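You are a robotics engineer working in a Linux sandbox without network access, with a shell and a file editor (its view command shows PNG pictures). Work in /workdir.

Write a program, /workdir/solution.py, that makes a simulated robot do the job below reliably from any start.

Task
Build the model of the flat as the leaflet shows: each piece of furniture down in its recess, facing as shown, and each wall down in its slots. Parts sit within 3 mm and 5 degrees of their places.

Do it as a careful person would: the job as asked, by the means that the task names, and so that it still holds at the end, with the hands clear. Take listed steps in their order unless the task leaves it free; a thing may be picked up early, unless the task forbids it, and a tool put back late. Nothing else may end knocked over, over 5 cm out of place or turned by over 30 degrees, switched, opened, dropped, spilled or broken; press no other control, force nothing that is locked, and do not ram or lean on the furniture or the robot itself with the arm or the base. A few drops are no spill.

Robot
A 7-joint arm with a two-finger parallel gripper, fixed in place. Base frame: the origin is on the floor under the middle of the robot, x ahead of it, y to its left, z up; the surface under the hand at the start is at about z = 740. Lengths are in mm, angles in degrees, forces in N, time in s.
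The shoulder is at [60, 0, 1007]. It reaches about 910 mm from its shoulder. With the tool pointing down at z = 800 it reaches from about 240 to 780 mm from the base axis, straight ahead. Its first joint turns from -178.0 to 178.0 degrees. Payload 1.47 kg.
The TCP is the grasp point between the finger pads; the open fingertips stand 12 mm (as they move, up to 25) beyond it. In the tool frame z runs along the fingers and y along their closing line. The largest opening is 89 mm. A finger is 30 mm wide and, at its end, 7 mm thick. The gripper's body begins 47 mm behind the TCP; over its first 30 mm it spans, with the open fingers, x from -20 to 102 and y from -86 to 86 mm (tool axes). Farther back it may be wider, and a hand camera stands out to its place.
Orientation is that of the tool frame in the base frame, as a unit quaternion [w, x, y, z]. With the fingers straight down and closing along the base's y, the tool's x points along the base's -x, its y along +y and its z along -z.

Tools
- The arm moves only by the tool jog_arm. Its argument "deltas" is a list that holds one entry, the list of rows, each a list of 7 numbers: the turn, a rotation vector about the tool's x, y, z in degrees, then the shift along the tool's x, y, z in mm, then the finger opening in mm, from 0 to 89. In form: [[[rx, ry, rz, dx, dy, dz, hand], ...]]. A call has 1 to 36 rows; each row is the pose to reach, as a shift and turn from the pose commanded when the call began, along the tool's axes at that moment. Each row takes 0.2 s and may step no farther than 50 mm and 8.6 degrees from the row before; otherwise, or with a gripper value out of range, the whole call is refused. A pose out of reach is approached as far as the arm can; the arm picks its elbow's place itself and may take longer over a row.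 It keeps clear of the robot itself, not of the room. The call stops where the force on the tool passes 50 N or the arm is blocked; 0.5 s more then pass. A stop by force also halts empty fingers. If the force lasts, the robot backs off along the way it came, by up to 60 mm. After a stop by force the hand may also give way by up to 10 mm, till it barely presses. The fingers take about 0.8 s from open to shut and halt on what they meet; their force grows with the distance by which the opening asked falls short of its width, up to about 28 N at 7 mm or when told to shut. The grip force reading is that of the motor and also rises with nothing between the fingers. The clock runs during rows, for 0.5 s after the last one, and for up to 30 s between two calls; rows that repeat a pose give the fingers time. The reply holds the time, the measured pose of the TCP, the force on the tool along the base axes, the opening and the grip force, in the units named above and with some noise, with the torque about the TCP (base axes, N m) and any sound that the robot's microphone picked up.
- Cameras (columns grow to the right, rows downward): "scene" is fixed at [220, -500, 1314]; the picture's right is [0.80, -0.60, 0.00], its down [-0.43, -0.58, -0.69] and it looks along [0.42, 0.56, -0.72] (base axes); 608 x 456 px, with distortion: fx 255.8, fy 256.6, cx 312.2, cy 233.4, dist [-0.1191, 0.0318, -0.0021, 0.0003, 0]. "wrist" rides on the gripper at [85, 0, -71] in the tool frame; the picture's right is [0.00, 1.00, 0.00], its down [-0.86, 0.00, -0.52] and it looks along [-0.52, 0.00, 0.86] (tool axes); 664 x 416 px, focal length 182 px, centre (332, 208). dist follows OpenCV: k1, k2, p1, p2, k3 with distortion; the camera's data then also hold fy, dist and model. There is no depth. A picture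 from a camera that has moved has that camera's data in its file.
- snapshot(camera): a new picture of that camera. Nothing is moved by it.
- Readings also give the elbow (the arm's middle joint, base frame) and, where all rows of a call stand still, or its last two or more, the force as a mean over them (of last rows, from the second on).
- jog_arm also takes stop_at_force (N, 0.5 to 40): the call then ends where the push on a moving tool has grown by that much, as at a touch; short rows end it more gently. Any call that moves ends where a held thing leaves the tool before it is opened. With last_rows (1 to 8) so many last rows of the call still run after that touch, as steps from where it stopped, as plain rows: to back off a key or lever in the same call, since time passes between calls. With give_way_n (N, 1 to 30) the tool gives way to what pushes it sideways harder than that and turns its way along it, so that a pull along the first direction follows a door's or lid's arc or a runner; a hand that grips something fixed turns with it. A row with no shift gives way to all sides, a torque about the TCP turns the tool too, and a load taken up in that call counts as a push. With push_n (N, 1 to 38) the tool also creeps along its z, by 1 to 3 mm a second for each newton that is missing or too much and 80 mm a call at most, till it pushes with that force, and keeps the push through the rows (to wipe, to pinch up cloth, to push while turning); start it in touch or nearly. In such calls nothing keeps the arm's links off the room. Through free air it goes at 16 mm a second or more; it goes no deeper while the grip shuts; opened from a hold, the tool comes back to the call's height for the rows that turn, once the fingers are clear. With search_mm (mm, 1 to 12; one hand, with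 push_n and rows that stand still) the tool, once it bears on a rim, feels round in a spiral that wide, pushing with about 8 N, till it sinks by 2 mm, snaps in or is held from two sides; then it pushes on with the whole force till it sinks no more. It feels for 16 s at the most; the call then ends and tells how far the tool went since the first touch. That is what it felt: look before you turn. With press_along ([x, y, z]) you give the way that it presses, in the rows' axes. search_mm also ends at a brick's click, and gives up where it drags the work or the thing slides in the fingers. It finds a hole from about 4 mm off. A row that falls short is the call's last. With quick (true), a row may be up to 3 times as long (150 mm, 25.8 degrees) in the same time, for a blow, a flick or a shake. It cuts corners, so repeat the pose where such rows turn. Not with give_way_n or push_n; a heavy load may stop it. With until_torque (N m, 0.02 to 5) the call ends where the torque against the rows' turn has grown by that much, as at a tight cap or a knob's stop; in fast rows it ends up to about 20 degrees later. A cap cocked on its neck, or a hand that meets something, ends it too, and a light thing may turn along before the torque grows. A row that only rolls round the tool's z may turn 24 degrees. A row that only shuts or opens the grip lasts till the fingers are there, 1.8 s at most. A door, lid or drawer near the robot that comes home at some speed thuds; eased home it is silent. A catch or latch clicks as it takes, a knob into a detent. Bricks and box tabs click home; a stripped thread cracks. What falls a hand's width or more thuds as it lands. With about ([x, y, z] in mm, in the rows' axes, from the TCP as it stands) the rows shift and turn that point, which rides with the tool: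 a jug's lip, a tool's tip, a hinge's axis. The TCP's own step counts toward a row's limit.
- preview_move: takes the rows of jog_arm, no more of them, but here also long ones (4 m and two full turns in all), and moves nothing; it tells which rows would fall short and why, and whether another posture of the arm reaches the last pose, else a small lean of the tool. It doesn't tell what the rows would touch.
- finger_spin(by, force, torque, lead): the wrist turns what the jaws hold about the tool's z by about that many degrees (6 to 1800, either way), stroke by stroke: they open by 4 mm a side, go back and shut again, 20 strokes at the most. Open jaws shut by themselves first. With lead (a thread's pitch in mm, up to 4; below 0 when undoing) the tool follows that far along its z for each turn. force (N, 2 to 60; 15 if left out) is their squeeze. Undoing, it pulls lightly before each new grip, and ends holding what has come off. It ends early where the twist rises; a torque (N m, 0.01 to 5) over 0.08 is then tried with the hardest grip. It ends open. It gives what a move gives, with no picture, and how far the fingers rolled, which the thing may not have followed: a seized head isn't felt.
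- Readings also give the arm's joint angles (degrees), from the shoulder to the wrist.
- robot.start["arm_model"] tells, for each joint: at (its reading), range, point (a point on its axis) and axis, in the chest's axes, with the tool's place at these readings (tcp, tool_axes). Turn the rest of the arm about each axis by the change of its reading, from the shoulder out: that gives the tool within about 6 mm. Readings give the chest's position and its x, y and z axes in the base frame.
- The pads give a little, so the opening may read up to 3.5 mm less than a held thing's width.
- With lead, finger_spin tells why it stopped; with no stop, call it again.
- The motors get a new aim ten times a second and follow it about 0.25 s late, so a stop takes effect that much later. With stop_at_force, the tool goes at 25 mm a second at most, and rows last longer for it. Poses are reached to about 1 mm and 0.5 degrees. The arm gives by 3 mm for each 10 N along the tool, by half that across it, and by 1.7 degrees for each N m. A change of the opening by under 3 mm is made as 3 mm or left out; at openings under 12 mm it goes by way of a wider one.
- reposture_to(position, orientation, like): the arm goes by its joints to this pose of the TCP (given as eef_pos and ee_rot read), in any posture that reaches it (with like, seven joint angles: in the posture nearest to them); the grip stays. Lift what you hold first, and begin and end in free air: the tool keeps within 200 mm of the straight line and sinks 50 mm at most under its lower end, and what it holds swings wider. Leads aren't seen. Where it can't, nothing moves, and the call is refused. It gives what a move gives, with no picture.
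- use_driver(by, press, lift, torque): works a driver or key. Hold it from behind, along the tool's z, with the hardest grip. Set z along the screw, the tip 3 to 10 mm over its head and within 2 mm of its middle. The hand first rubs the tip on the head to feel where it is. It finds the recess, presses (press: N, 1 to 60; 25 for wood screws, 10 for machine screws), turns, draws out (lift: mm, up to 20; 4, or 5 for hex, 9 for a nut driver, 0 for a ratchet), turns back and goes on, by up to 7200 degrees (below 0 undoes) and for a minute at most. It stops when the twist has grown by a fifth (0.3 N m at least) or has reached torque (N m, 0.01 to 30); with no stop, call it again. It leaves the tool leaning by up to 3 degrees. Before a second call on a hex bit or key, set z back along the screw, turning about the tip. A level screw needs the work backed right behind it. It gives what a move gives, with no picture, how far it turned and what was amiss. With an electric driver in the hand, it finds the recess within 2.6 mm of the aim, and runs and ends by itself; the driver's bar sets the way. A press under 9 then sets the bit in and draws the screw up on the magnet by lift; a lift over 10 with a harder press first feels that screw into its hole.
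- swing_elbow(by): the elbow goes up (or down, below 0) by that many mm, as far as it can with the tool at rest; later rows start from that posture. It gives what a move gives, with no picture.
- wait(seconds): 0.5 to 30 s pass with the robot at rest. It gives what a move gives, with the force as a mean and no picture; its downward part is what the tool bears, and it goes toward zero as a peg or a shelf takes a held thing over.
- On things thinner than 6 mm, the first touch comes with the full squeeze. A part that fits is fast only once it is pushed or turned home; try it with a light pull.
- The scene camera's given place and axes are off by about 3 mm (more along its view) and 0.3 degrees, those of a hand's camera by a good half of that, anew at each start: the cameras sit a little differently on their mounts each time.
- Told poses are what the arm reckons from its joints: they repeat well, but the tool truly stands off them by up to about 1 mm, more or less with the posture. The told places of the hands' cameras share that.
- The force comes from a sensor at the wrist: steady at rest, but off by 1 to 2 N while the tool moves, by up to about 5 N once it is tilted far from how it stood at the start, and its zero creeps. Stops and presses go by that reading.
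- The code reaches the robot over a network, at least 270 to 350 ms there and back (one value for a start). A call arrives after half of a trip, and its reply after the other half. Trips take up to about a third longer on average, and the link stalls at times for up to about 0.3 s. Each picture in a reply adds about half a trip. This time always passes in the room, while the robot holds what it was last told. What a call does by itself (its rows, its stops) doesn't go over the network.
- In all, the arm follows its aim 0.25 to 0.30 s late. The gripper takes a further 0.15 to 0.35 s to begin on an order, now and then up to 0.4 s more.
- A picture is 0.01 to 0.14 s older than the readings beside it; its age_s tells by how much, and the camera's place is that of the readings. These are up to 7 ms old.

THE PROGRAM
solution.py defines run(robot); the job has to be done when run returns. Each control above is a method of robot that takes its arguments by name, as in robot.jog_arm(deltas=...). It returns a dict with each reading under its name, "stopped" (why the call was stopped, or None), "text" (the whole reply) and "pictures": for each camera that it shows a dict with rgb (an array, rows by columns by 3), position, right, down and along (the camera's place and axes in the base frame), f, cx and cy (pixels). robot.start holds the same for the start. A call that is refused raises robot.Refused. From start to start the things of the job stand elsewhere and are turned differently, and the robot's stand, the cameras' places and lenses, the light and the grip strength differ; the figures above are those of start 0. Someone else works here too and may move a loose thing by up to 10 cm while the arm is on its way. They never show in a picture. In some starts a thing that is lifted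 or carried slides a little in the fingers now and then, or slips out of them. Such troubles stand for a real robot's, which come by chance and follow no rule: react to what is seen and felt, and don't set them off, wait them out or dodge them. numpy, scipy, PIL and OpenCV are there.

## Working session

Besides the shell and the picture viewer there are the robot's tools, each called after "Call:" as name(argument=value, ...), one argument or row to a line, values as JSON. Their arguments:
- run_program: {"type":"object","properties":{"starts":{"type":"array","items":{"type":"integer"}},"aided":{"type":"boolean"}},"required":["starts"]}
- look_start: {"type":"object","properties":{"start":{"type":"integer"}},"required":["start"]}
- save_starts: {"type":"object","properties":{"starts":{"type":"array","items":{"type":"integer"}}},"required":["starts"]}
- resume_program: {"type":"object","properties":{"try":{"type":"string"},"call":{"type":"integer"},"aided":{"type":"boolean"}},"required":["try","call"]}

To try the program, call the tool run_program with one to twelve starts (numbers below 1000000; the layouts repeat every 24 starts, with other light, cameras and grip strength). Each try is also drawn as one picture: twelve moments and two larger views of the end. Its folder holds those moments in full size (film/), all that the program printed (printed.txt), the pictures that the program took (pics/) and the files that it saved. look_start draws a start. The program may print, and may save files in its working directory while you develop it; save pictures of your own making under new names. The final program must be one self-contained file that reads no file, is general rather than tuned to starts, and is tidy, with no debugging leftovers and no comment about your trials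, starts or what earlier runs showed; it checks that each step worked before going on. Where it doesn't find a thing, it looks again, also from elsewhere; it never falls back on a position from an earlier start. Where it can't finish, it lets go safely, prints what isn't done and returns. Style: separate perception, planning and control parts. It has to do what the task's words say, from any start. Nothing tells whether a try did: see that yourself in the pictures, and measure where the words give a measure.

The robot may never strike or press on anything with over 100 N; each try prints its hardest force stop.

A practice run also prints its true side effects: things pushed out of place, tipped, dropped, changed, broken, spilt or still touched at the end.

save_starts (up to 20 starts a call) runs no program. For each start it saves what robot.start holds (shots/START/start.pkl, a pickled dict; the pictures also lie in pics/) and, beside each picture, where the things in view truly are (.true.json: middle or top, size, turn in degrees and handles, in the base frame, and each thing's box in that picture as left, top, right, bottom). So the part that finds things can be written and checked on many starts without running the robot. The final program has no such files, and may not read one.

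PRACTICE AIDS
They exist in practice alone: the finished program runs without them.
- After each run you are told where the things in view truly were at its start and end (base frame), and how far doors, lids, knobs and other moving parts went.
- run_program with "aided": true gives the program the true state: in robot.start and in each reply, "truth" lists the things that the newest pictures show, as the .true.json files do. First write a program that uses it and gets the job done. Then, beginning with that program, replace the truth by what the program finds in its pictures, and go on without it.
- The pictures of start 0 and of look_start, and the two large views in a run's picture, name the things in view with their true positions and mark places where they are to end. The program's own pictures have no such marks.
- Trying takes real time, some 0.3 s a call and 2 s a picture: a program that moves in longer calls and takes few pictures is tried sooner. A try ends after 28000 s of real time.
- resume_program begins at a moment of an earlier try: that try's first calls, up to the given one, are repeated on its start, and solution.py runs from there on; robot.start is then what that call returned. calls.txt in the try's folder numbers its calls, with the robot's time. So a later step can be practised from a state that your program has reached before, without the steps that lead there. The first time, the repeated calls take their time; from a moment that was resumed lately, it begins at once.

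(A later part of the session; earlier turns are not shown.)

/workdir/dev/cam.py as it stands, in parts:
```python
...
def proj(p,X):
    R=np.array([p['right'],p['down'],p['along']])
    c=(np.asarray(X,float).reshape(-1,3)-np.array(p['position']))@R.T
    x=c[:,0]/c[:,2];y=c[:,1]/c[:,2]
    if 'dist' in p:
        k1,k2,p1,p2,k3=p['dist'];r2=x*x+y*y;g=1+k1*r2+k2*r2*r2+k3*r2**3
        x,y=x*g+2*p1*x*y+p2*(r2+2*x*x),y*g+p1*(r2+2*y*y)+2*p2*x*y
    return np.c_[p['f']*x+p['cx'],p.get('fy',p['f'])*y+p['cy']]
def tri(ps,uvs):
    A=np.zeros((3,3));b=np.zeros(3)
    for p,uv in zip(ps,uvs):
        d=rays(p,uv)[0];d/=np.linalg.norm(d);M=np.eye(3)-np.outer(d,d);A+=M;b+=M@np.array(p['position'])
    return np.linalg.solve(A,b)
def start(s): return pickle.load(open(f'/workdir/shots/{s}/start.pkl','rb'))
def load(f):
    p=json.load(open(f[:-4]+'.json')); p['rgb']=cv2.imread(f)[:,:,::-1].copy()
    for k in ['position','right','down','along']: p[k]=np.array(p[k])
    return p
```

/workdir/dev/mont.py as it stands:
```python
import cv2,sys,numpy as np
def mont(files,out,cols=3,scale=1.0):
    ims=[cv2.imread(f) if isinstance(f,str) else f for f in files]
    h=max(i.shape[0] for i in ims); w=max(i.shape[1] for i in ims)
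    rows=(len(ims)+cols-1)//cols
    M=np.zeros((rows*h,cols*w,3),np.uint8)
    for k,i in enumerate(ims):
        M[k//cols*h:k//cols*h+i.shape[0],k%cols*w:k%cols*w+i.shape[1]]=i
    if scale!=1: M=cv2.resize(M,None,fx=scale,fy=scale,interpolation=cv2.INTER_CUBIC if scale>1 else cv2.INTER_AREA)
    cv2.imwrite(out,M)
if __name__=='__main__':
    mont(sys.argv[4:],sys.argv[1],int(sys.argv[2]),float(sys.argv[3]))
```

```bash
cd /workdir; cat > dev/base.py <<'E'
import numpy as np, pickle
from scipy.spatial.transform import Rotation as Rot
np.set_printoptions(precision=2,suppress=True,linewidth=160)
def rmat(q): return Rot.from_quat([q[1],q[2],q[3],q[0]]).as_matrix()
def quat(R):
    q=Rot.from_matrix(R).as_quat(); return [float(q[3]),float(q[0]),float(q[1]),float(q[2])]
def down(yaw=0,tilt=0):
    return Rot.from_euler('z',yaw,degrees=True).as_matrix()@Rot.from_euler('y',180-tilt,degrees=True).as_matrix()
CAM=np.array([85,0,-71.])
class Arm:
    def __init__(s,robot):
        s.r=robot; s.last=robot.start; s.hand=89; s.n=0
    @property
    def p(s): return np.array(s.last['eef_pos'],float)
    @property
    def R(s): return rmat(s.last['ee_rot'])
    def go(s,p,R=None,hand=None,step=45,hold=0,**kw):
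        if hand is not None: s.hand=hand
        R=s.R if R is None else R
        d=s.R.T@(np.array(p,float)-s.p); rv=Rot.from_matrix(s.R.T@R).as_rotvec(degrees=True)
        n=int(max(1,np.ceil(np.linalg.norm(d)/step),np.ceil(np.linalg.norm(rv)/8)))
        rows=[[*map(float,rv*k/n),*map(float,d*k/n),s.hand] for k in range(1,n+1)]
        rows+=[rows[-1]]*hold
        s.last=s.r.jog_arm(deltas=[rows],**kw)
        print('go',np.array(p),'->',s.p,'err',s.p-p,'rot',Rot.from_matrix(s.R@R.T).as_rotvec(degrees=True),s.last['stopped'],list(s.last.get('pictures',{})),s.last['time'],s.last['joint angles'])
        return s.last
    def snap(s,c='wrist'):
        r=s.r.snapshot(camera=c); return r['pictures'][c]
E
cat dev/base.py > solution.py; cat >> solution.py <<'E'
def run(robot):
    a=Arm(robot)
    print(robot.start.keys())
    print([ (t['name'],t['centre'],t['yaw']) for t in robot.start.get('truth',[])])
    r=a.go([520,0,1000],down())
    print(r['text']); print(r.keys())
    print(robot.snapshot(camera='wrist')['text'])
    n=np.array([-0.887,0,0.462]); R=down(0,31.5)
    for c,dist in [((831,85,872),230),((865,200,938),165),((865,85,938),165),((865,-30,938),165),((800,-30,815),165),((800,85,815),165),((800,200,815),165)]:
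        a.go(np.array(c)+n*dist-R@CAM,R); a.snap()
    a.go([560,0,980],down())
    for p in [(500,0,900),(450,70,830),(450,-80,830),(580,-80,830),(580,70,830),(560,70,950),(560,200,950),(560,380,950)]:
        a.go(p,down()); r=robot.snapshot(camera='wrist')
        print([ (t['name'][6:]) for t in r.get('truth',[])])
    print(r.get('truth'))
E
```

```text
(no output)
```

Call:
run_program(
  starts=[0],
  aided=true,
)

```text
start 0: the program ran to its end; ended at 40 s after 33 calls; force stops 0; side effects: none; picture: runs/004_start0/film.png
truly, at the start (base frame, mm): model sofa middle [384.0, -235.0, 757.0], turned 16.0 degrees; model coffee table middle [380.0, -438.0, 751.0], turned 80.0 degrees; model tv unit middle [509.0, -488.0, 765.0], turned -95.0 degrees; model bed middle [377.0, -352.0, 760.0], turned 98.0 degrees; model bathtub middle [337.0, -87.0, 754.0], turned -92.0 degrees; model washstand middle [735.0, -418.0, 760.0], turned -16.0 degrees; model desk middle [652.0, -309.0, 765.0], turned -7.0 degrees; model kitchen island middle [557.0, -232.0, 761.0], turned -33.0 degrees; model kitchen counter middle [550.0, -329.0, 761.0], turned -161.0 degrees; model larder middle [753.0, -214.0, 783.0], turned -98.0 degrees; model wardrobe middle [720.0, -327.0, 781.0], turned 29.0 degrees; model long inner wall middle [580.0, 299.0, 798.0], turned 5.0 degrees; model short inner wall middle [583.0, 259.0, 798.0], turned 5.0 degrees; model entrance wall middle [573.0, 378.0, 798.0], turned 5.0 degrees; model side wall middle [577.0, 338.0, 798.0], turned 5.0 degrees; model back wall middle [567.0, 458.0, 798.0], turned 5.0 degrees
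truly, at the end (base frame, mm): model sofa middle [384.0, -235.0, 757.0], turned 16.0 degrees; model coffee table middle [380.0, -438.0, 751.0], turned 80.0 degrees; model tv unit middle [509.0, -488.0, 765.0], turned -95.0 degrees; model bed middle [377.0, -352.0, 760.0], turned 98.0 degrees; model bathtub middle [337.0, -87.0, 754.0], turned -92.0 degrees; model washstand middle [735.0, -418.0, 760.0], turned -16.0 degrees; model desk middle [652.0, -309.0, 765.0], turned -7.0 degrees; model kitchen island middle [557.0, -232.0, 761.0], turned -33.0 degrees; model kitchen counter middle [550.0, -329.0, 761.0], turned -161.0 degrees; model larder middle [753.0, -214.0, 783.0], turned -98.0 degrees; model wardrobe middle [720.0, -327.0, 781.0], turned 29.0 degrees; model long inner wall middle [580.0, 299.0, 798.0], turned 5.0 degrees; model short inner wall middle [583.0, 259.0, 798.0], turned 5.0 degrees; model entrance wall middle [573.0, 378.0, 798.0], turned 5.0 degrees; model side wall middle [577.0, 338.0, 798.0], turned 5.0 degrees; model back wall middle [567.0, 458.0, 798.0], turned 5.0 degrees
thtub', 'washstand', 'desk', 'kitchen island', 'kitchen counter', 'larder', 'wardrobe', 'long inner wall', 'short inner wall', 'entrance wall', 'side wall', 'back wall']
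[{'name': 'model sofa', 'centre': [384.0, -235.0, 757.0], 'size': [88.0, 34.0, 34.0], 'yaw': 16.0, 'tilt': 0, 'foot_top_z': [740.0, 774.0]}, {'name': 'model coffee table', 'centre': [380.0, -438.0, 751.0], 'size': [28.0, 28.0, 23.0], 'yaw': 80.0, 'tilt': 0, 'foot_top_z': [740.0, 763.0]}, {'name': 'model tv unit', 'centre': [509.0, -488.0, 765.0], 'size': [70.0, 16.0, 50.0], 'yaw': -95.0, 'tilt': 0, 'foot_top_z': [740.0, 790.0]}, {'name': 'model bed', 'centre': [377.0, -352.0, 760.0], 'size': [46.0, 80.0, 40.0], 'yaw': 98.0, 'tilt': 0, 'foot_top_z': [740.0, 780.0]}, {'name': 'model bathtub', 'centre': [337.0, -87.0, 754.0], 'size': [66.0, 30.0, 28.0], 'yaw': -92.0, 'tilt': 0, 'foot_top_z': [740.0, 768.0]}, {'name': 'model washstand', 'centre': [735.0, -418.0, 760.0], 'size': [34.0, 20.0, 40.0], 'yaw': -16.0, 'tilt': 0, 'foot_top_z': [740.0, 780.0]}, {'name': 'model desk', 'centre': [652.0, -309.0, 765.0], 'size': [38.0, 22.0, 50.0], 'yaw': -7.0, 'tilt': 0, 'foot_top_z': [740.0, 790.0]}, {'name': 'model kitchen island', 'centre': [557.0, -232.0, 761.0], 'size': [80.0, 32.0, 42.0], 'yaw': -33.0, 'tilt': 0, 'foot_top_z': [740.0, 782.0]}, {'name': 'model kitchen counter', 'centre': [550.0, -329.0, 761.0], 'size': [120.0, 24.0, 42.0], 'yaw': -161.0, 'tilt': 0, 'foot_top_z': [740.0, 782.0]}, {'name': 'model larder', 'centre': [753.0, -214.0, 783.0], 'size': [70.0, 24.0, 86.0], 'yaw': -98.0, 'tilt': 0, 'foot_top_z': [740.0, 826.0]}, {'name': 'model wardrobe', 'centre': [720.0, -327.0, 781.0], 'size': [52.0, 24.0, 82.0], 'yaw': 29.0, 'tilt': 0, 'foot_top_z': [740.0, 822.0]}, {'name': 'model long inner wall', 'centre': [580.0, 299.0, 798.0], 'size': [238.0, 6.0, 100.0], 'yaw': 5.0, 'tilt': 0, 'foot_top_z': [748.0, 848.0]}, {'name': 'model short inner wall', 'centre': [583.0, 259.0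, 798.0], 'size': [110.0, 6.0, 100.0], 'yaw': 5.0, 'tilt': 0, 'foot_top_z': [748.0, 848.0]}, {'name': 'model entrance wall', 'centre': [573.0, 378.0, 798.0], 'size': [238.0, 6.0, 100.0], 'yaw': 5.0, 'tilt': 0, 'foot_top_z': [748.0, 848.0]}, {'name': 'model side wall', 'centre': [577.0, 338.0, 798.0], 'size': [238.0, 6.0, 100.0], 'yaw': 5.0, 'tilt': 0, 'foot_top_z': [748.0, 848.0]}, {'name': 'model back wall', 'centre': [567.0, 458.0, 798.0], 'size': [312.0, 6.0, 100.0], 'yaw': 5.0, 'tilt': 0, 'foot_top_z': [748.0, 848.0]}]
```

```bash
cd /workdir; cut -c1-260 runs/004_start0/printed.txt | grep -v "^\['sofa"; ls runs/004_start0 runs/004_start0/pics; head -5 runs/004_start0/calls.txt | cut -c1-300
```

```text
dict_keys(['stopped', 'text', 'time', 'eef_pos', 'ee_rot', 'force', 'torque', 'opening', 'gripper_force', 'joint angles', 'elbow', 'chest position', 'chest axes', 'truth', 'pictures', 'arm_model'])
[('model sofa', [384.0, -235.0, 757.0], 16.0), ('model coffee table', [380.0, -438.0, 751.0], 80.0), ('model tv unit', [509.0, -488.0, 765.0], -95.0), ('model bed', [377.0, -352.0, 760.0], 98.0), ('model bathtub', [337.0, -87.0, 754.0], -92.0), ('model washsta
go [ 520    0 1000] -> [ 520.7   -0.1 1000.3] err [ 0.7 -0.1  0.3] rot [-0.    0.11  0.11] None [] 2.6 [63.3, -6.1, -61.0, 114.5, -5.6, 68.6, -175.6]
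time: 2.6
eef_pos: [520.7, -0.1, 1000.3]
ee_rot: [-0.001, -0.001, 1.0, 0.0]
force: [0.1, 0.2, -0.1]
torque: [-0.02, 0.0, -0.01]
opening: 89.0
gripper_force: 0.1
joint angles: [63.3, -6.1, -61.0, 114.5, -5.6, 68.6, -175.6]
elbow: [99.1, -26.0, 1301.0]
joints allow a turn about the tool's z of: [350.0, -40.0]
chest position: [0.2, 0.1, 1007.0]
chest axes: [[1.0, 0.0, 0.0], [0.0, 1.0, 0.0], [0.0, 0.0, 1.0]]
dict_keys(['stopped', 'text', 'time', 'eef_pos', 'ee_rot', 'force', 'torque', 'opening', 'gripper_force', 'joint angles', 'elbow', "joints allow a turn about the tool's z of", 'chest position', 'chest axes', 'truth', 'pictures'])
taken
go [736.56  85.   962.13] -> [736.2  84.5 962.6] err [-0.36 -0.5   0.47] rot [-0.27  0.29 -0.31] None [] 5.2 [145.5, -32.9, -129.0, 97.4, -50.1, 36.9, -140.3]
go [828.22 200.   998.1 ] -> [827.9 199.2 999.2] err [-0.32 -0.8   1.1 ] rot [0.22 0.03 0.06] None [] 7.3 [176.4, -55.0, -135.1, 50.9, -53.0, 58.0, -144.5]
go [828.22  85.   998.1 ] -> [827.7  87.8 997.5] err [-0.52  2.8  -0.6 ] rot [ 0.08 -0.3   0.14] None [] 10.0 [159.1, -50.3, -129.5, 64.4, -52.6, 51.9, -149.6]
go [828.22 -30.   998.1 ] -> [828.  -31.3 998. ] err [-0.22 -1.3  -0.1 ] rot [-0.08  0.03 -0.14] None [] 12.1 [146.2, -51.5, -124.7, 66.1, -51.3, 51.0, -159.7]
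go [763.22 -30.   875.1 ] -> [763.8 -28.9 874.5] err [ 0.58  1.1  -0.6 ] rot [-0.14 -0.08  0.08] None [] 14.3 [137.4, -46.6, -131.4, 94.2, -60.7, 29.4, -145.4]
go [763.22  85.   875.1 ] -> [763.8  81.9 876.2] err [ 0.58 -3.1   1.1 ] rot [ 0.22 -0.19  0.06] None [] 17.1 [150.1, -45.4, -134.1, 92.6, -63.8, 32.4, -132.8]
go [763.22 200.   875.1 ] -> [762.5 200.4 875.1] err [-0.72  0.4  -0.  ] rot [-0.25  0.18  0.05] None [] 19.1 [165.2, -49.1, -135.4, 84.2, -66.5, 40.2, -123.5]
go [560   0 980] -> [560.2  -0.7 978.8] err [ 0.2 -0.7 -1.2] rot [ 0.23 -0.34  0.  ] None [] 21.9 [107.9, -23.4, -98.0, 107.9, -24.6, 70.2, -162.0]
go [500   0 900] -> [499.7   1.1 901. ] err [-0.3  1.1  1. ] rot [ 0.23  0.11 -0.11] None [] 24.2 [91.4, -25.1, -86.1, 127.9, -29.8, 57.8, -157.2]
go [450  70 830] -> [449.3  69.1 829.7] err [-0.7 -0.9 -0.3] rot [-0.34  0.   -0.11] None [] 26.1 [99.0, -20.8, -89.4, 141.5, -31.7, 43.4, -146.1]
go [450 -80 830] -> [450.9 -79.9 829.9] err [ 0.9  0.1 -0.1] rot [0.11 0.23 0.23] None [] 28.2 [79.5, -28.0, -90.9, 139.7, -39.4, 47.5, -162.6]
go [580 -80 830] -> [580.4 -79.  829.8] err [ 0.4  1.  -0.2] rot [-0.11  0.11 -0.  ] None [] 30.2 [116.2, -39.8, -116.8, 111.3, -43.1, 56.9, -160.0]
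go [580  70 830] -> [579.1  69.2 830.2] err [-0.9 -0.8  0.2] rot [-0.11  0.   -0.  ] None [] 33.1 [132.0, -39.3, -116.5, 112.0, -42.9, 56.5, -143.8]
go [560  70 950] -> [560.4  69.6 949.9] err [ 0.4 -0.4 -0.1] rot [ 0.23 -0.23  0.  ] None [] 35.0 [118.6, -28.2, -99.9, 109.5, -30.0, 68.0, -150.5]
go [560 200 950] -> [559.5 200.2 949.8] err [-0.5  0.2 -0.2] rot [0.   0.11 0.  ] None [] 37.0 [143.6, -32.3, -108.4, 100.8, -32.4, 71.2, -136.2]
go [560 380 950] -> [560.1 380.2 949.9] err [ 0.1  0.2 -0.1] rot [0.   0.23 0.  ] None [] 39.4 [175.6, -61.5, -97.4, 70.6, -60.6, 93.1, -115.0]
[{'name': 'model sofa', 'centre': [384.0, -235.0, 757.0], 'size': [88.0, 34.0, 34.0], 'yaw': 16.0, 'tilt': 0, 'foot_top_z': [740.0, 774.0]}, {'name': 'model coffee table', 'centre': [380.0, -438.0, 751.0], 'size': [28.0, 28.0, 23.0], 'yaw': 80.0, 'tilt': 0, 'f
runs/004_start0:
calls.txt
film
film.png
pics
printed.txt
solution.py

runs/004_start0/pics:
000_scene.json
000_scene.png
000_wrist.json
000_wrist.png
002_wrist.json
002_wrist.png
005_wrist.json
005_wrist.png
007_wrist.json
007_wrist.png
009_wrist.json
009_wrist.png
012_wrist.json
012_wrist.png
014_wrist.json
014_wrist.png
017_wrist.json
017_wrist.png
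019_wrist.json
019_wrist.png
023_wrist.json
023_wrist.png
025_wrist.json
025_wrist.png
027_wrist.json
027_wrist.png
030_wrist.json
030_wrist.png
032_wrist.json
032_wrist.png
034_wrist.json
034_wrist.png
037_wrist.json
037_wrist.png
039_wrist.json
039_wrist.png
1 2.6 s jog_arm
2 2.9 s snapshot
3 5.2 s jog_arm
4 5.5 s snapshot
5 7.3 s jog_arm
```

```bash
cd /workdir; python3 - <<'E'
import sys; sys.path.insert(0,'dev')
import cv2
from mont import mont
f=lambda n: cv2.rotate(cv2.imread(f'runs/004_start0/pics/{n:03d}_wrist.png'),cv2.ROTATE_180)
mont([f(n) for n in (5,7,9,12,19,17,14)],'dev/m1.png',3)
mont([f(n) for n in (23,25,27,30,32,34,37,39)],'dev/m2.png',3)
E
```

```text
(no output)
```

View /workdir/dev/m1.png

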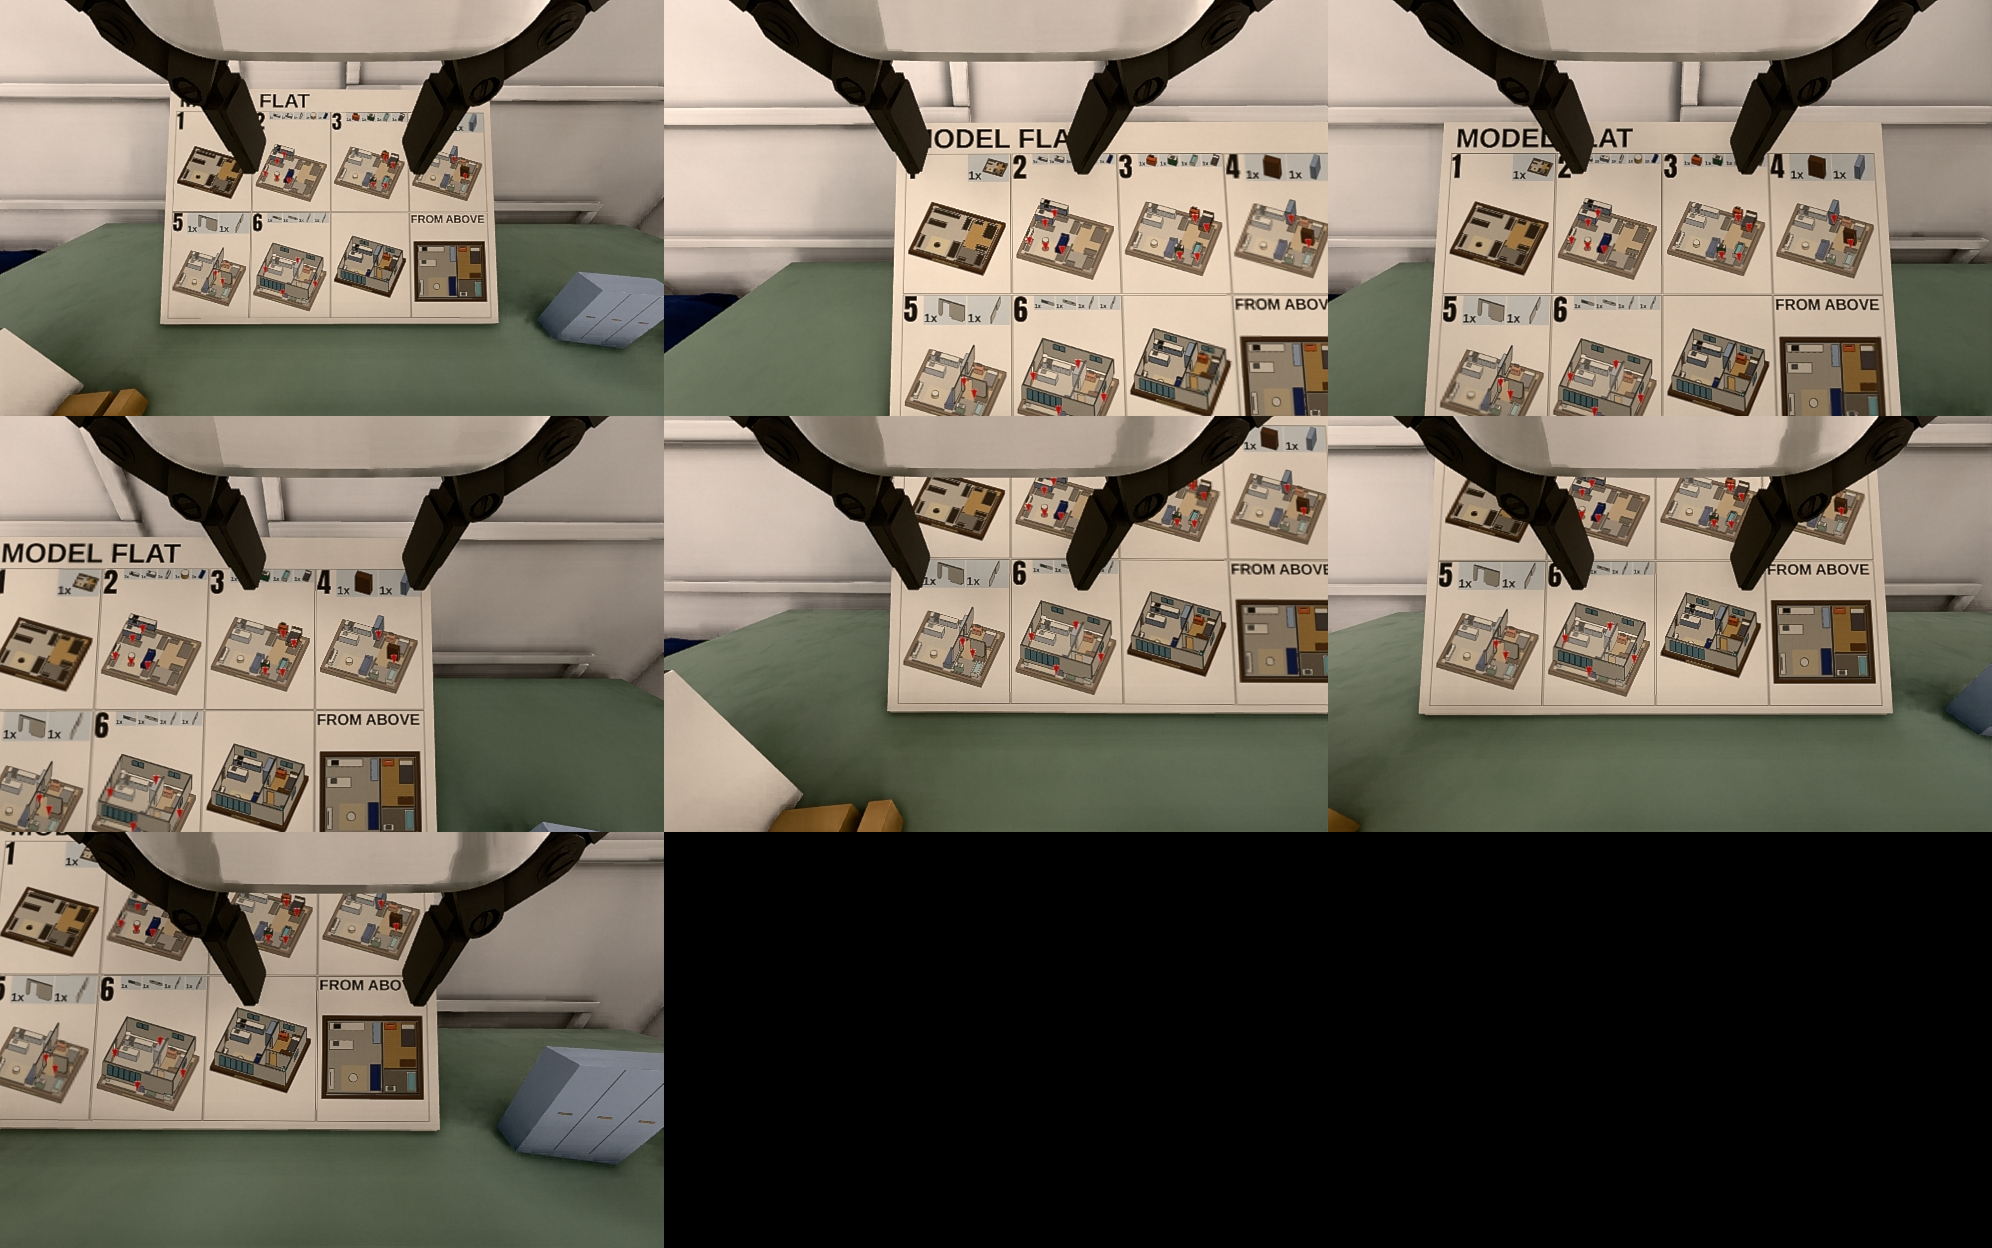

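View /workdir/dev/m2.png

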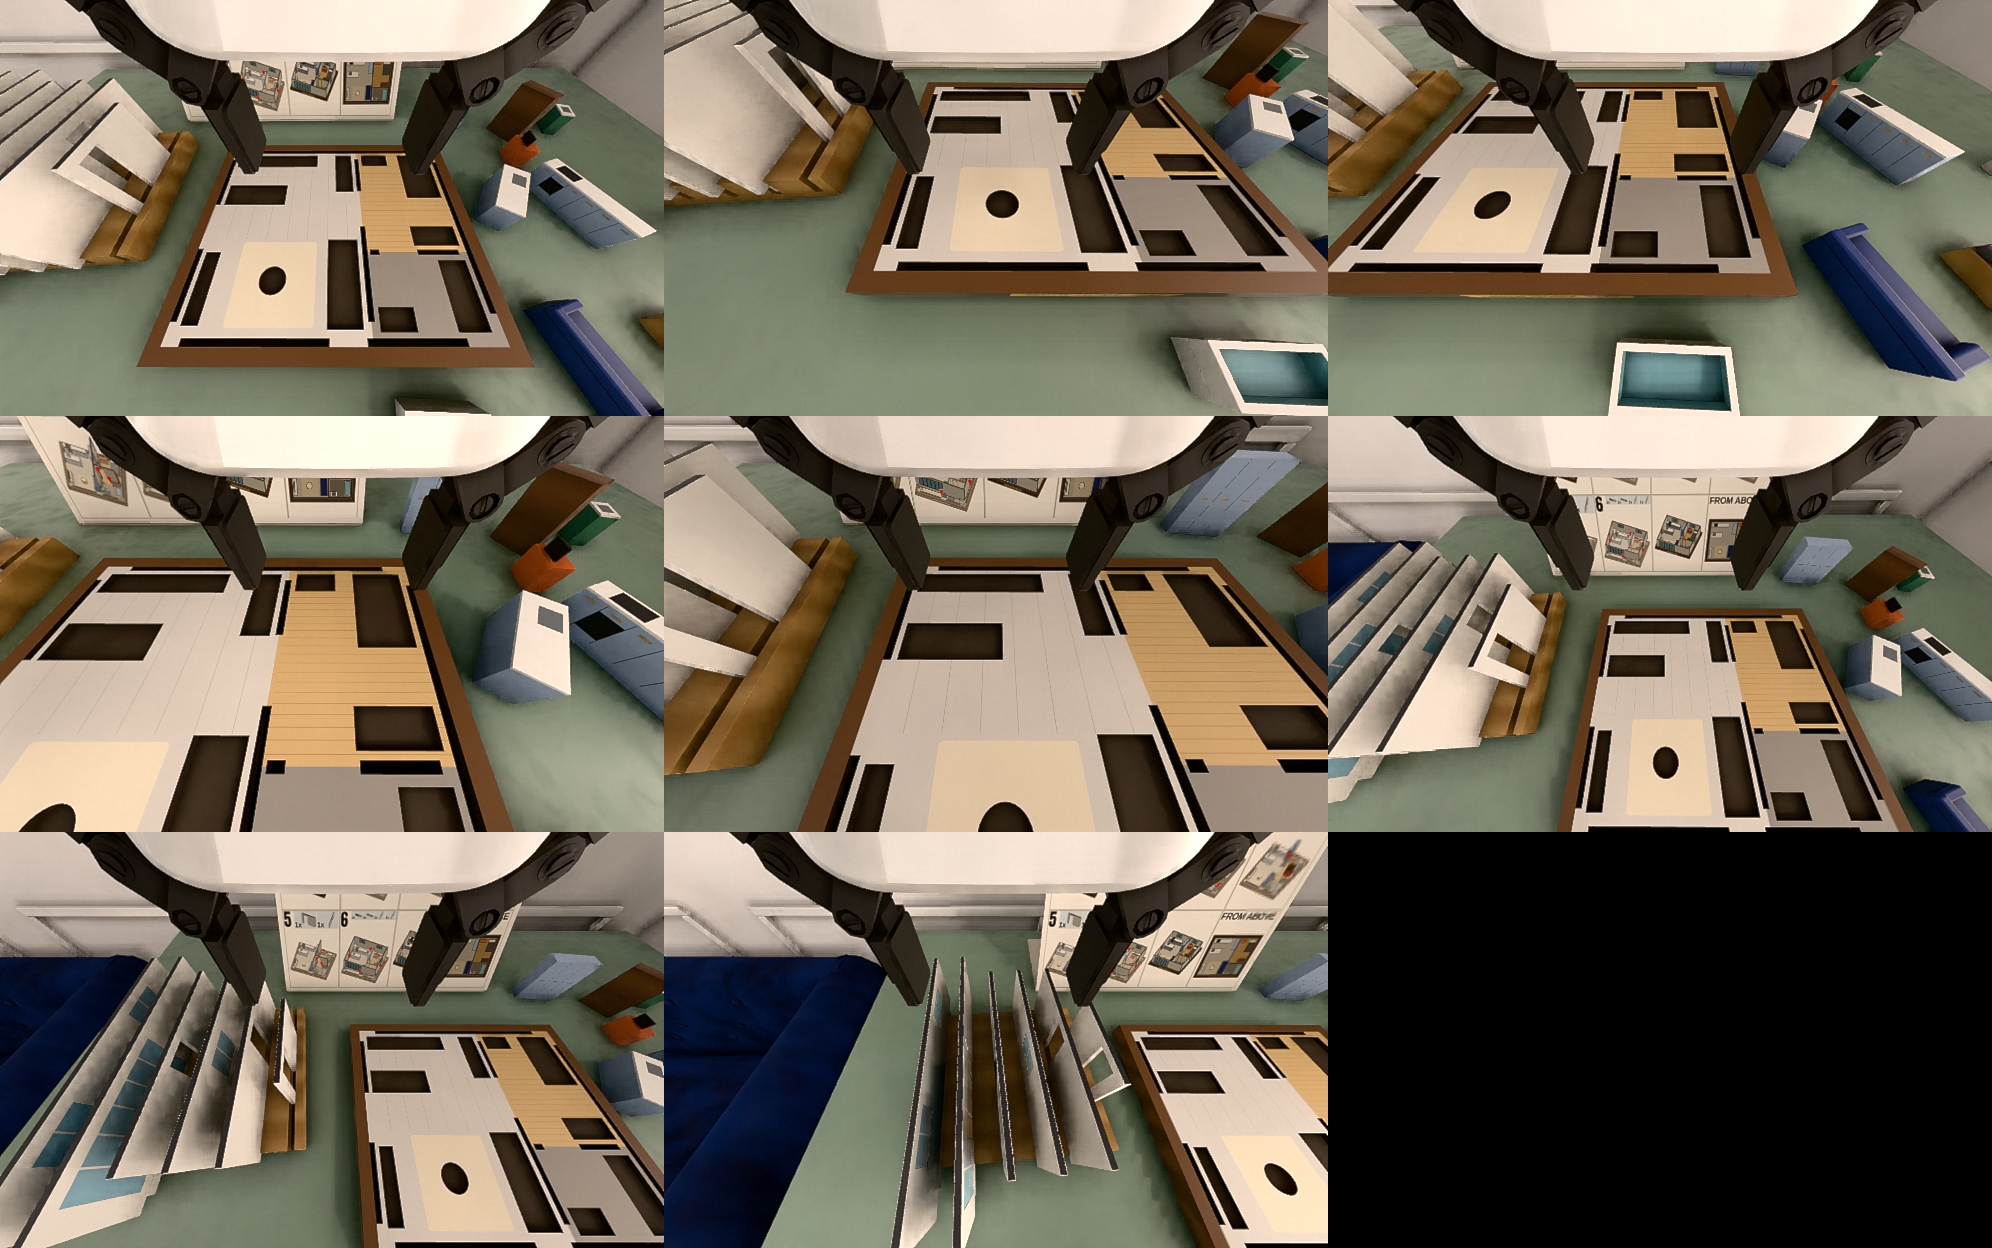

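```bash
cd /workdir; python3 - <<'E'
import sys; sys.path.insert(0,'dev')
from cam import *
np.set_printoptions(precision=1,suppress=True)
L=lambda n: load(f'runs/004_start0/pics/{n:03d}_wrist.png')
def un(x,y): return (663-x%664,415-y%416)
print(tri([L(5),L(19),L(17)],[un(161,324),un(887,712),un(1419,714)]))
print(tri([L(5),L(14),L(17)],[un(499,323),un(440,1130),un(1893,714)]))
print(tri([L(5),L(9),L(12)],[un(491,90),un(1882,124),un(430,537)]))
print(tri([L(5),L(9)],[un(169,90),un(1444,122)]))
E
```

```text
[760.3 294.7 744.6]
[ 760.4 -126.1  744.9]
[ 909.  -125.8 1004.2]
[ 920.1  303.9 1004.6]
```

```bash
cd /workdir; cat dev/base.py > solution.py; cat >> solution.py <<'E'
def run(robot):
    a=Arm(robot)
    r=a.go([560,0,1000],down())
    n=np.array([-0.866,0,0.5]); up=np.array([0.5,0,0.866]); R=down(0,66)
    o=np.array([760.3,84.3,744.7])
    a.go(o+up*230+n*80,R)
    for v,ys in [(185,(50,-50,-150)),(225,(-150,-50,50)),(95,(150,50)),(50,(150,50,-50,-150))]:
        for y in ys:
            a.go(o+up*(v+60)+[0,y,0]+n*30,R,hold=2); a.snap()
    a.go(o+up*230+n*120,R)
E
```

```text
(no output)
```

Call:
run_program(
  starts=[0],
)

```text
start 0: the program ran to its end; ended at 36 s after 27 calls; force stops 0; side effects: none; picture: runs/005_start0/film.png
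truly, at the start (base frame, mm): model sofa middle [384.0, -235.0, 757.0], turned 16.0 degrees; model coffee table middle [380.0, -438.0, 751.0], turned 80.0 degrees; model tv unit middle [509.0, -488.0, 765.0], turned -95.0 degrees; model bed middle [377.0, -352.0, 760.0], turned 98.0 degrees; model bathtub middle [337.0, -87.0, 754.0], turned -92.0 degrees; model washstand middle [735.0, -418.0, 760.0], turned -16.0 degrees; model desk middle [652.0, -309.0, 765.0], turned -7.0 degrees; model kitchen island middle [557.0, -232.0, 761.0], turned -33.0 degrees; model kitchen counter middle [550.0, -329.0, 761.0], turned -161.0 degrees; model larder middle [753.0, -214.0, 783.0], turned -98.0 degrees; model wardrobe middle [720.0, -327.0, 781.0], turned 29.0 degrees; model long inner wall middle [580.0, 299.0, 798.0], turned 5.0 degrees; model short inner wall middle [583.0, 259.0, 798.0], turned 5.0 degrees; model entrance wall middle [573.0, 378.0, 798.0], turned 5.0 degrees; model side wall middle [577.0, 338.0, 798.0], turned 5.0 degrees; model back wall middle [567.0, 458.0, 798.0], turned 5.0 degrees
truly, at the end (base frame, mm): model sofa middle [384.0, -235.0, 757.0], turned 16.0 degrees; model coffee table middle [380.0, -438.0, 751.0], turned 80.0 degrees; model tv unit middle [509.0, -488.0, 765.0], turned -95.0 degrees; model bed middle [377.0, -352.0, 760.0], turned 98.0 degrees; model bathtub middle [337.0, -87.0, 754.0], turned -92.0 degrees; model washstand middle [735.0, -418.0, 760.0], turned -16.0 degrees; model desk middle [652.0, -309.0, 765.0], turned -7.0 degrees; model kitchen island middle [557.0, -232.0, 761.0], turned -33.0 degrees; model kitchen counter middle [550.0, -329.0, 761.0], turned -161.0 degrees; model larder middle [753.0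, -214.0, 783.0], turned -98.0 degrees; model wardrobe middle [720.0, -327.0, 781.0], turned 29.0 degrees; model long inner wall middle [580.0, 299.0, 798.0], turned 5.0 degrees; model short inner wall middle [583.0, 259.0, 798.0], turned 5.0 degrees; model side wall middle [577.0, 338.0, 798.0], turned 5.0 degrees; leaflet middle [858.0, 87.0, 873.0], turned -90.0 degrees; model base middle [518.0, 0.0, 753.0], turned -90.0 degrees
go [ 560    0 1000] -> [559.9  -0.4 999.7] err [-0.1 -0.4 -0.3] rot [0.11 0.11 0.11] None [] 4.2 [109.4, -50.7, -80.5, 102.2, -49.6, 89.5, -145.3]
go [806.02  84.3  983.88] -> [805.8  83.6 984.4] err [-0.22 -0.7   0.52] rot [-0.13  0.08 -0.22] None [] 6.9 [132.7, -60.5, -105.4, 95.7, -132.4, 38.7, -94.2]
go [856.82 134.3  971.87] -> [857.5 134.8 972.3] err [0.68 0.5  0.43] rot [0.   0.08 0.  ] None [] 8.5 [147.6, -67.6, -108.6, 79.2, -131.3, 39.6, -99.5]
go [856.82  34.3  971.87] -> [857.1  34.8 971.9] err [0.28 0.5  0.03] rot [0.   0.08 0.  ] None [] 10.8 [136.9, -67.2, -109.3, 81.0, -129.6, 30.6, -103.8]
go [856.82 -65.7  971.87] -> [856.5 -66.9 971.8] err [-0.32 -1.2  -0.07] rot [-0.32 -0.33  0.07] None [] 13.1 [129.3, -68.5, -111.2, 77.8, -124.4, 20.7, -113.0]
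go [ 876.82  -65.7  1006.51] -> [ 877.4  -64.6 1006.4] err [ 0.58  1.1  -0.11] rot [ 0.35 -0.17  0.09] None [] 15.0 [133.4, -68.2, -110.9, 71.4, -112.9, 20.9, -123.5]
go [ 876.82   34.3  1006.51] -> [ 876.4   34.3 1006.6] err [-0.42  0.    0.09] rot [-0.1   0.08 -0.06] None [] 17.2 [140.9, -65.6, -110.6, 74.1, -120.5, 29.1, -111.4]
go [ 876.82  134.3  1006.51] -> [ 876.8  134.3 1006.5] err [-0.02  0.   -0.01] rot [0.   0.08 0.  ] None [] 19.5 [151.8, -65.8, -110.7, 71.5, -123.3, 37.1, -105.9]
go [811.82 234.3  893.93] -> [811.6 234.3 894.4] err [-0.22  0.    0.47] rot [-0.1   0.08 -0.06] None [] 22.2 [157.2, -67.8, -114.9, 85.9, -140.3, 49.0, -82.1]
go [811.82 134.3  893.93] -> [812.2 134.  893.3] err [ 0.38 -0.3  -0.63] rot [0.   0.08 0.  ] None [] 24.5 [144.2, -64.9, -115.4, 92.1, -143.5, 40.8, -80.9]
go [789.32 234.3  854.96] -> [789.3 233.9 855. ] err [-0.02 -0.4   0.04] rot [-0.1   0.08 -0.06] None [] 26.8 [155.8, -69.0, -116.3, 91.5, -145.6, 51.8, -76.3]
go [789.32 134.3  854.96] -> [789.9 134.1 854.5] err [ 0.58 -0.2  -0.46] rot [ 0.35 -0.17  0.09] None [] 29.1 [142.7, -66.0, -117.0, 97.5, -150.4, 43.4, -73.9]
go [789.32  34.3  854.96] -> [789.2  35.  855.4] err [-0.12  0.7   0.44] rot [0.03 0.08 0.16] None [] 31.3 [131.9, -64.6, -117.8, 98.2, -154.3, 33.7, -74.2]
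go [789.32 -65.7  854.96] -> [789.6 -66.1 855.4] err [ 0.28 -0.4   0.44] rot [0.   0.08 0.  ] None [] 33.6 [123.5, -66.2, -118.8, 93.2, -158.3, 22.1, -75.8]
go [ 771.38   84.3  1003.88] -> [ 770.4   84.5 1002.6] err [-0.98  0.2  -1.28] rot [-0.1   0.24 -0.06] None [] 35.9 [131.0, -44.8, -111.6, 102.4, -128.1, 31.6, -83.3]
```

```bash
cd /workdir; cat >> dev/cam.py <<'E'
def rect(p,o,ex,ey,xr,yr,res):
    xs=np.arange(xr[0],xr[1],res); ys=np.arange(yr[1],yr[0],-res)
    X=np.array(o)+xs[None,:,None]*np.array(ex)+ys[:,None,None]*np.array(ey)
    uv=proj(p,X).reshape(len(ys),len(xs),2).astype(np.float32)
    return cv2.remap(np.ascontiguousarray(p['rgb'][:,:,::-1]),uv[...,0],uv[...,1],cv2.INTER_CUBIC)
def wrists(run):
    import glob
    return [load(f) for f in sorted(glob.glob(f'/workdir/runs/{run}/pics/*_wrist.png'),key=lambda f:(len(f),f))]
E
python3 - <<'E'
import sys; sys.path.insert(0,'dev')
from cam import *
from mont import mont
W=wrists('005_start0')[1:]
up=np.array([0.5,0,0.866]);o=np.array([760.3,84.3,744.7])
def r(i,y,v0,v1): return rect(W[i],o,[0,-1,0],up,(-y-52,-y+52),(v0,v1),0.16)
mont([r(0,50,160,265),r(1,-50,160,265),r(2,-150,160,265),r(5,50,235,275),r(4,-50,235,275),r(3,-150,235,275)],'dev/m1.png',3)
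mont([r(8,150,15,140),r(9,50,15,140),r(10,-50,15,140),r(11,-150,15,140),r(6,150,90,145),r(7,50,90,145)],'dev/m2.png',3)
E
```

```text
(no output)
```

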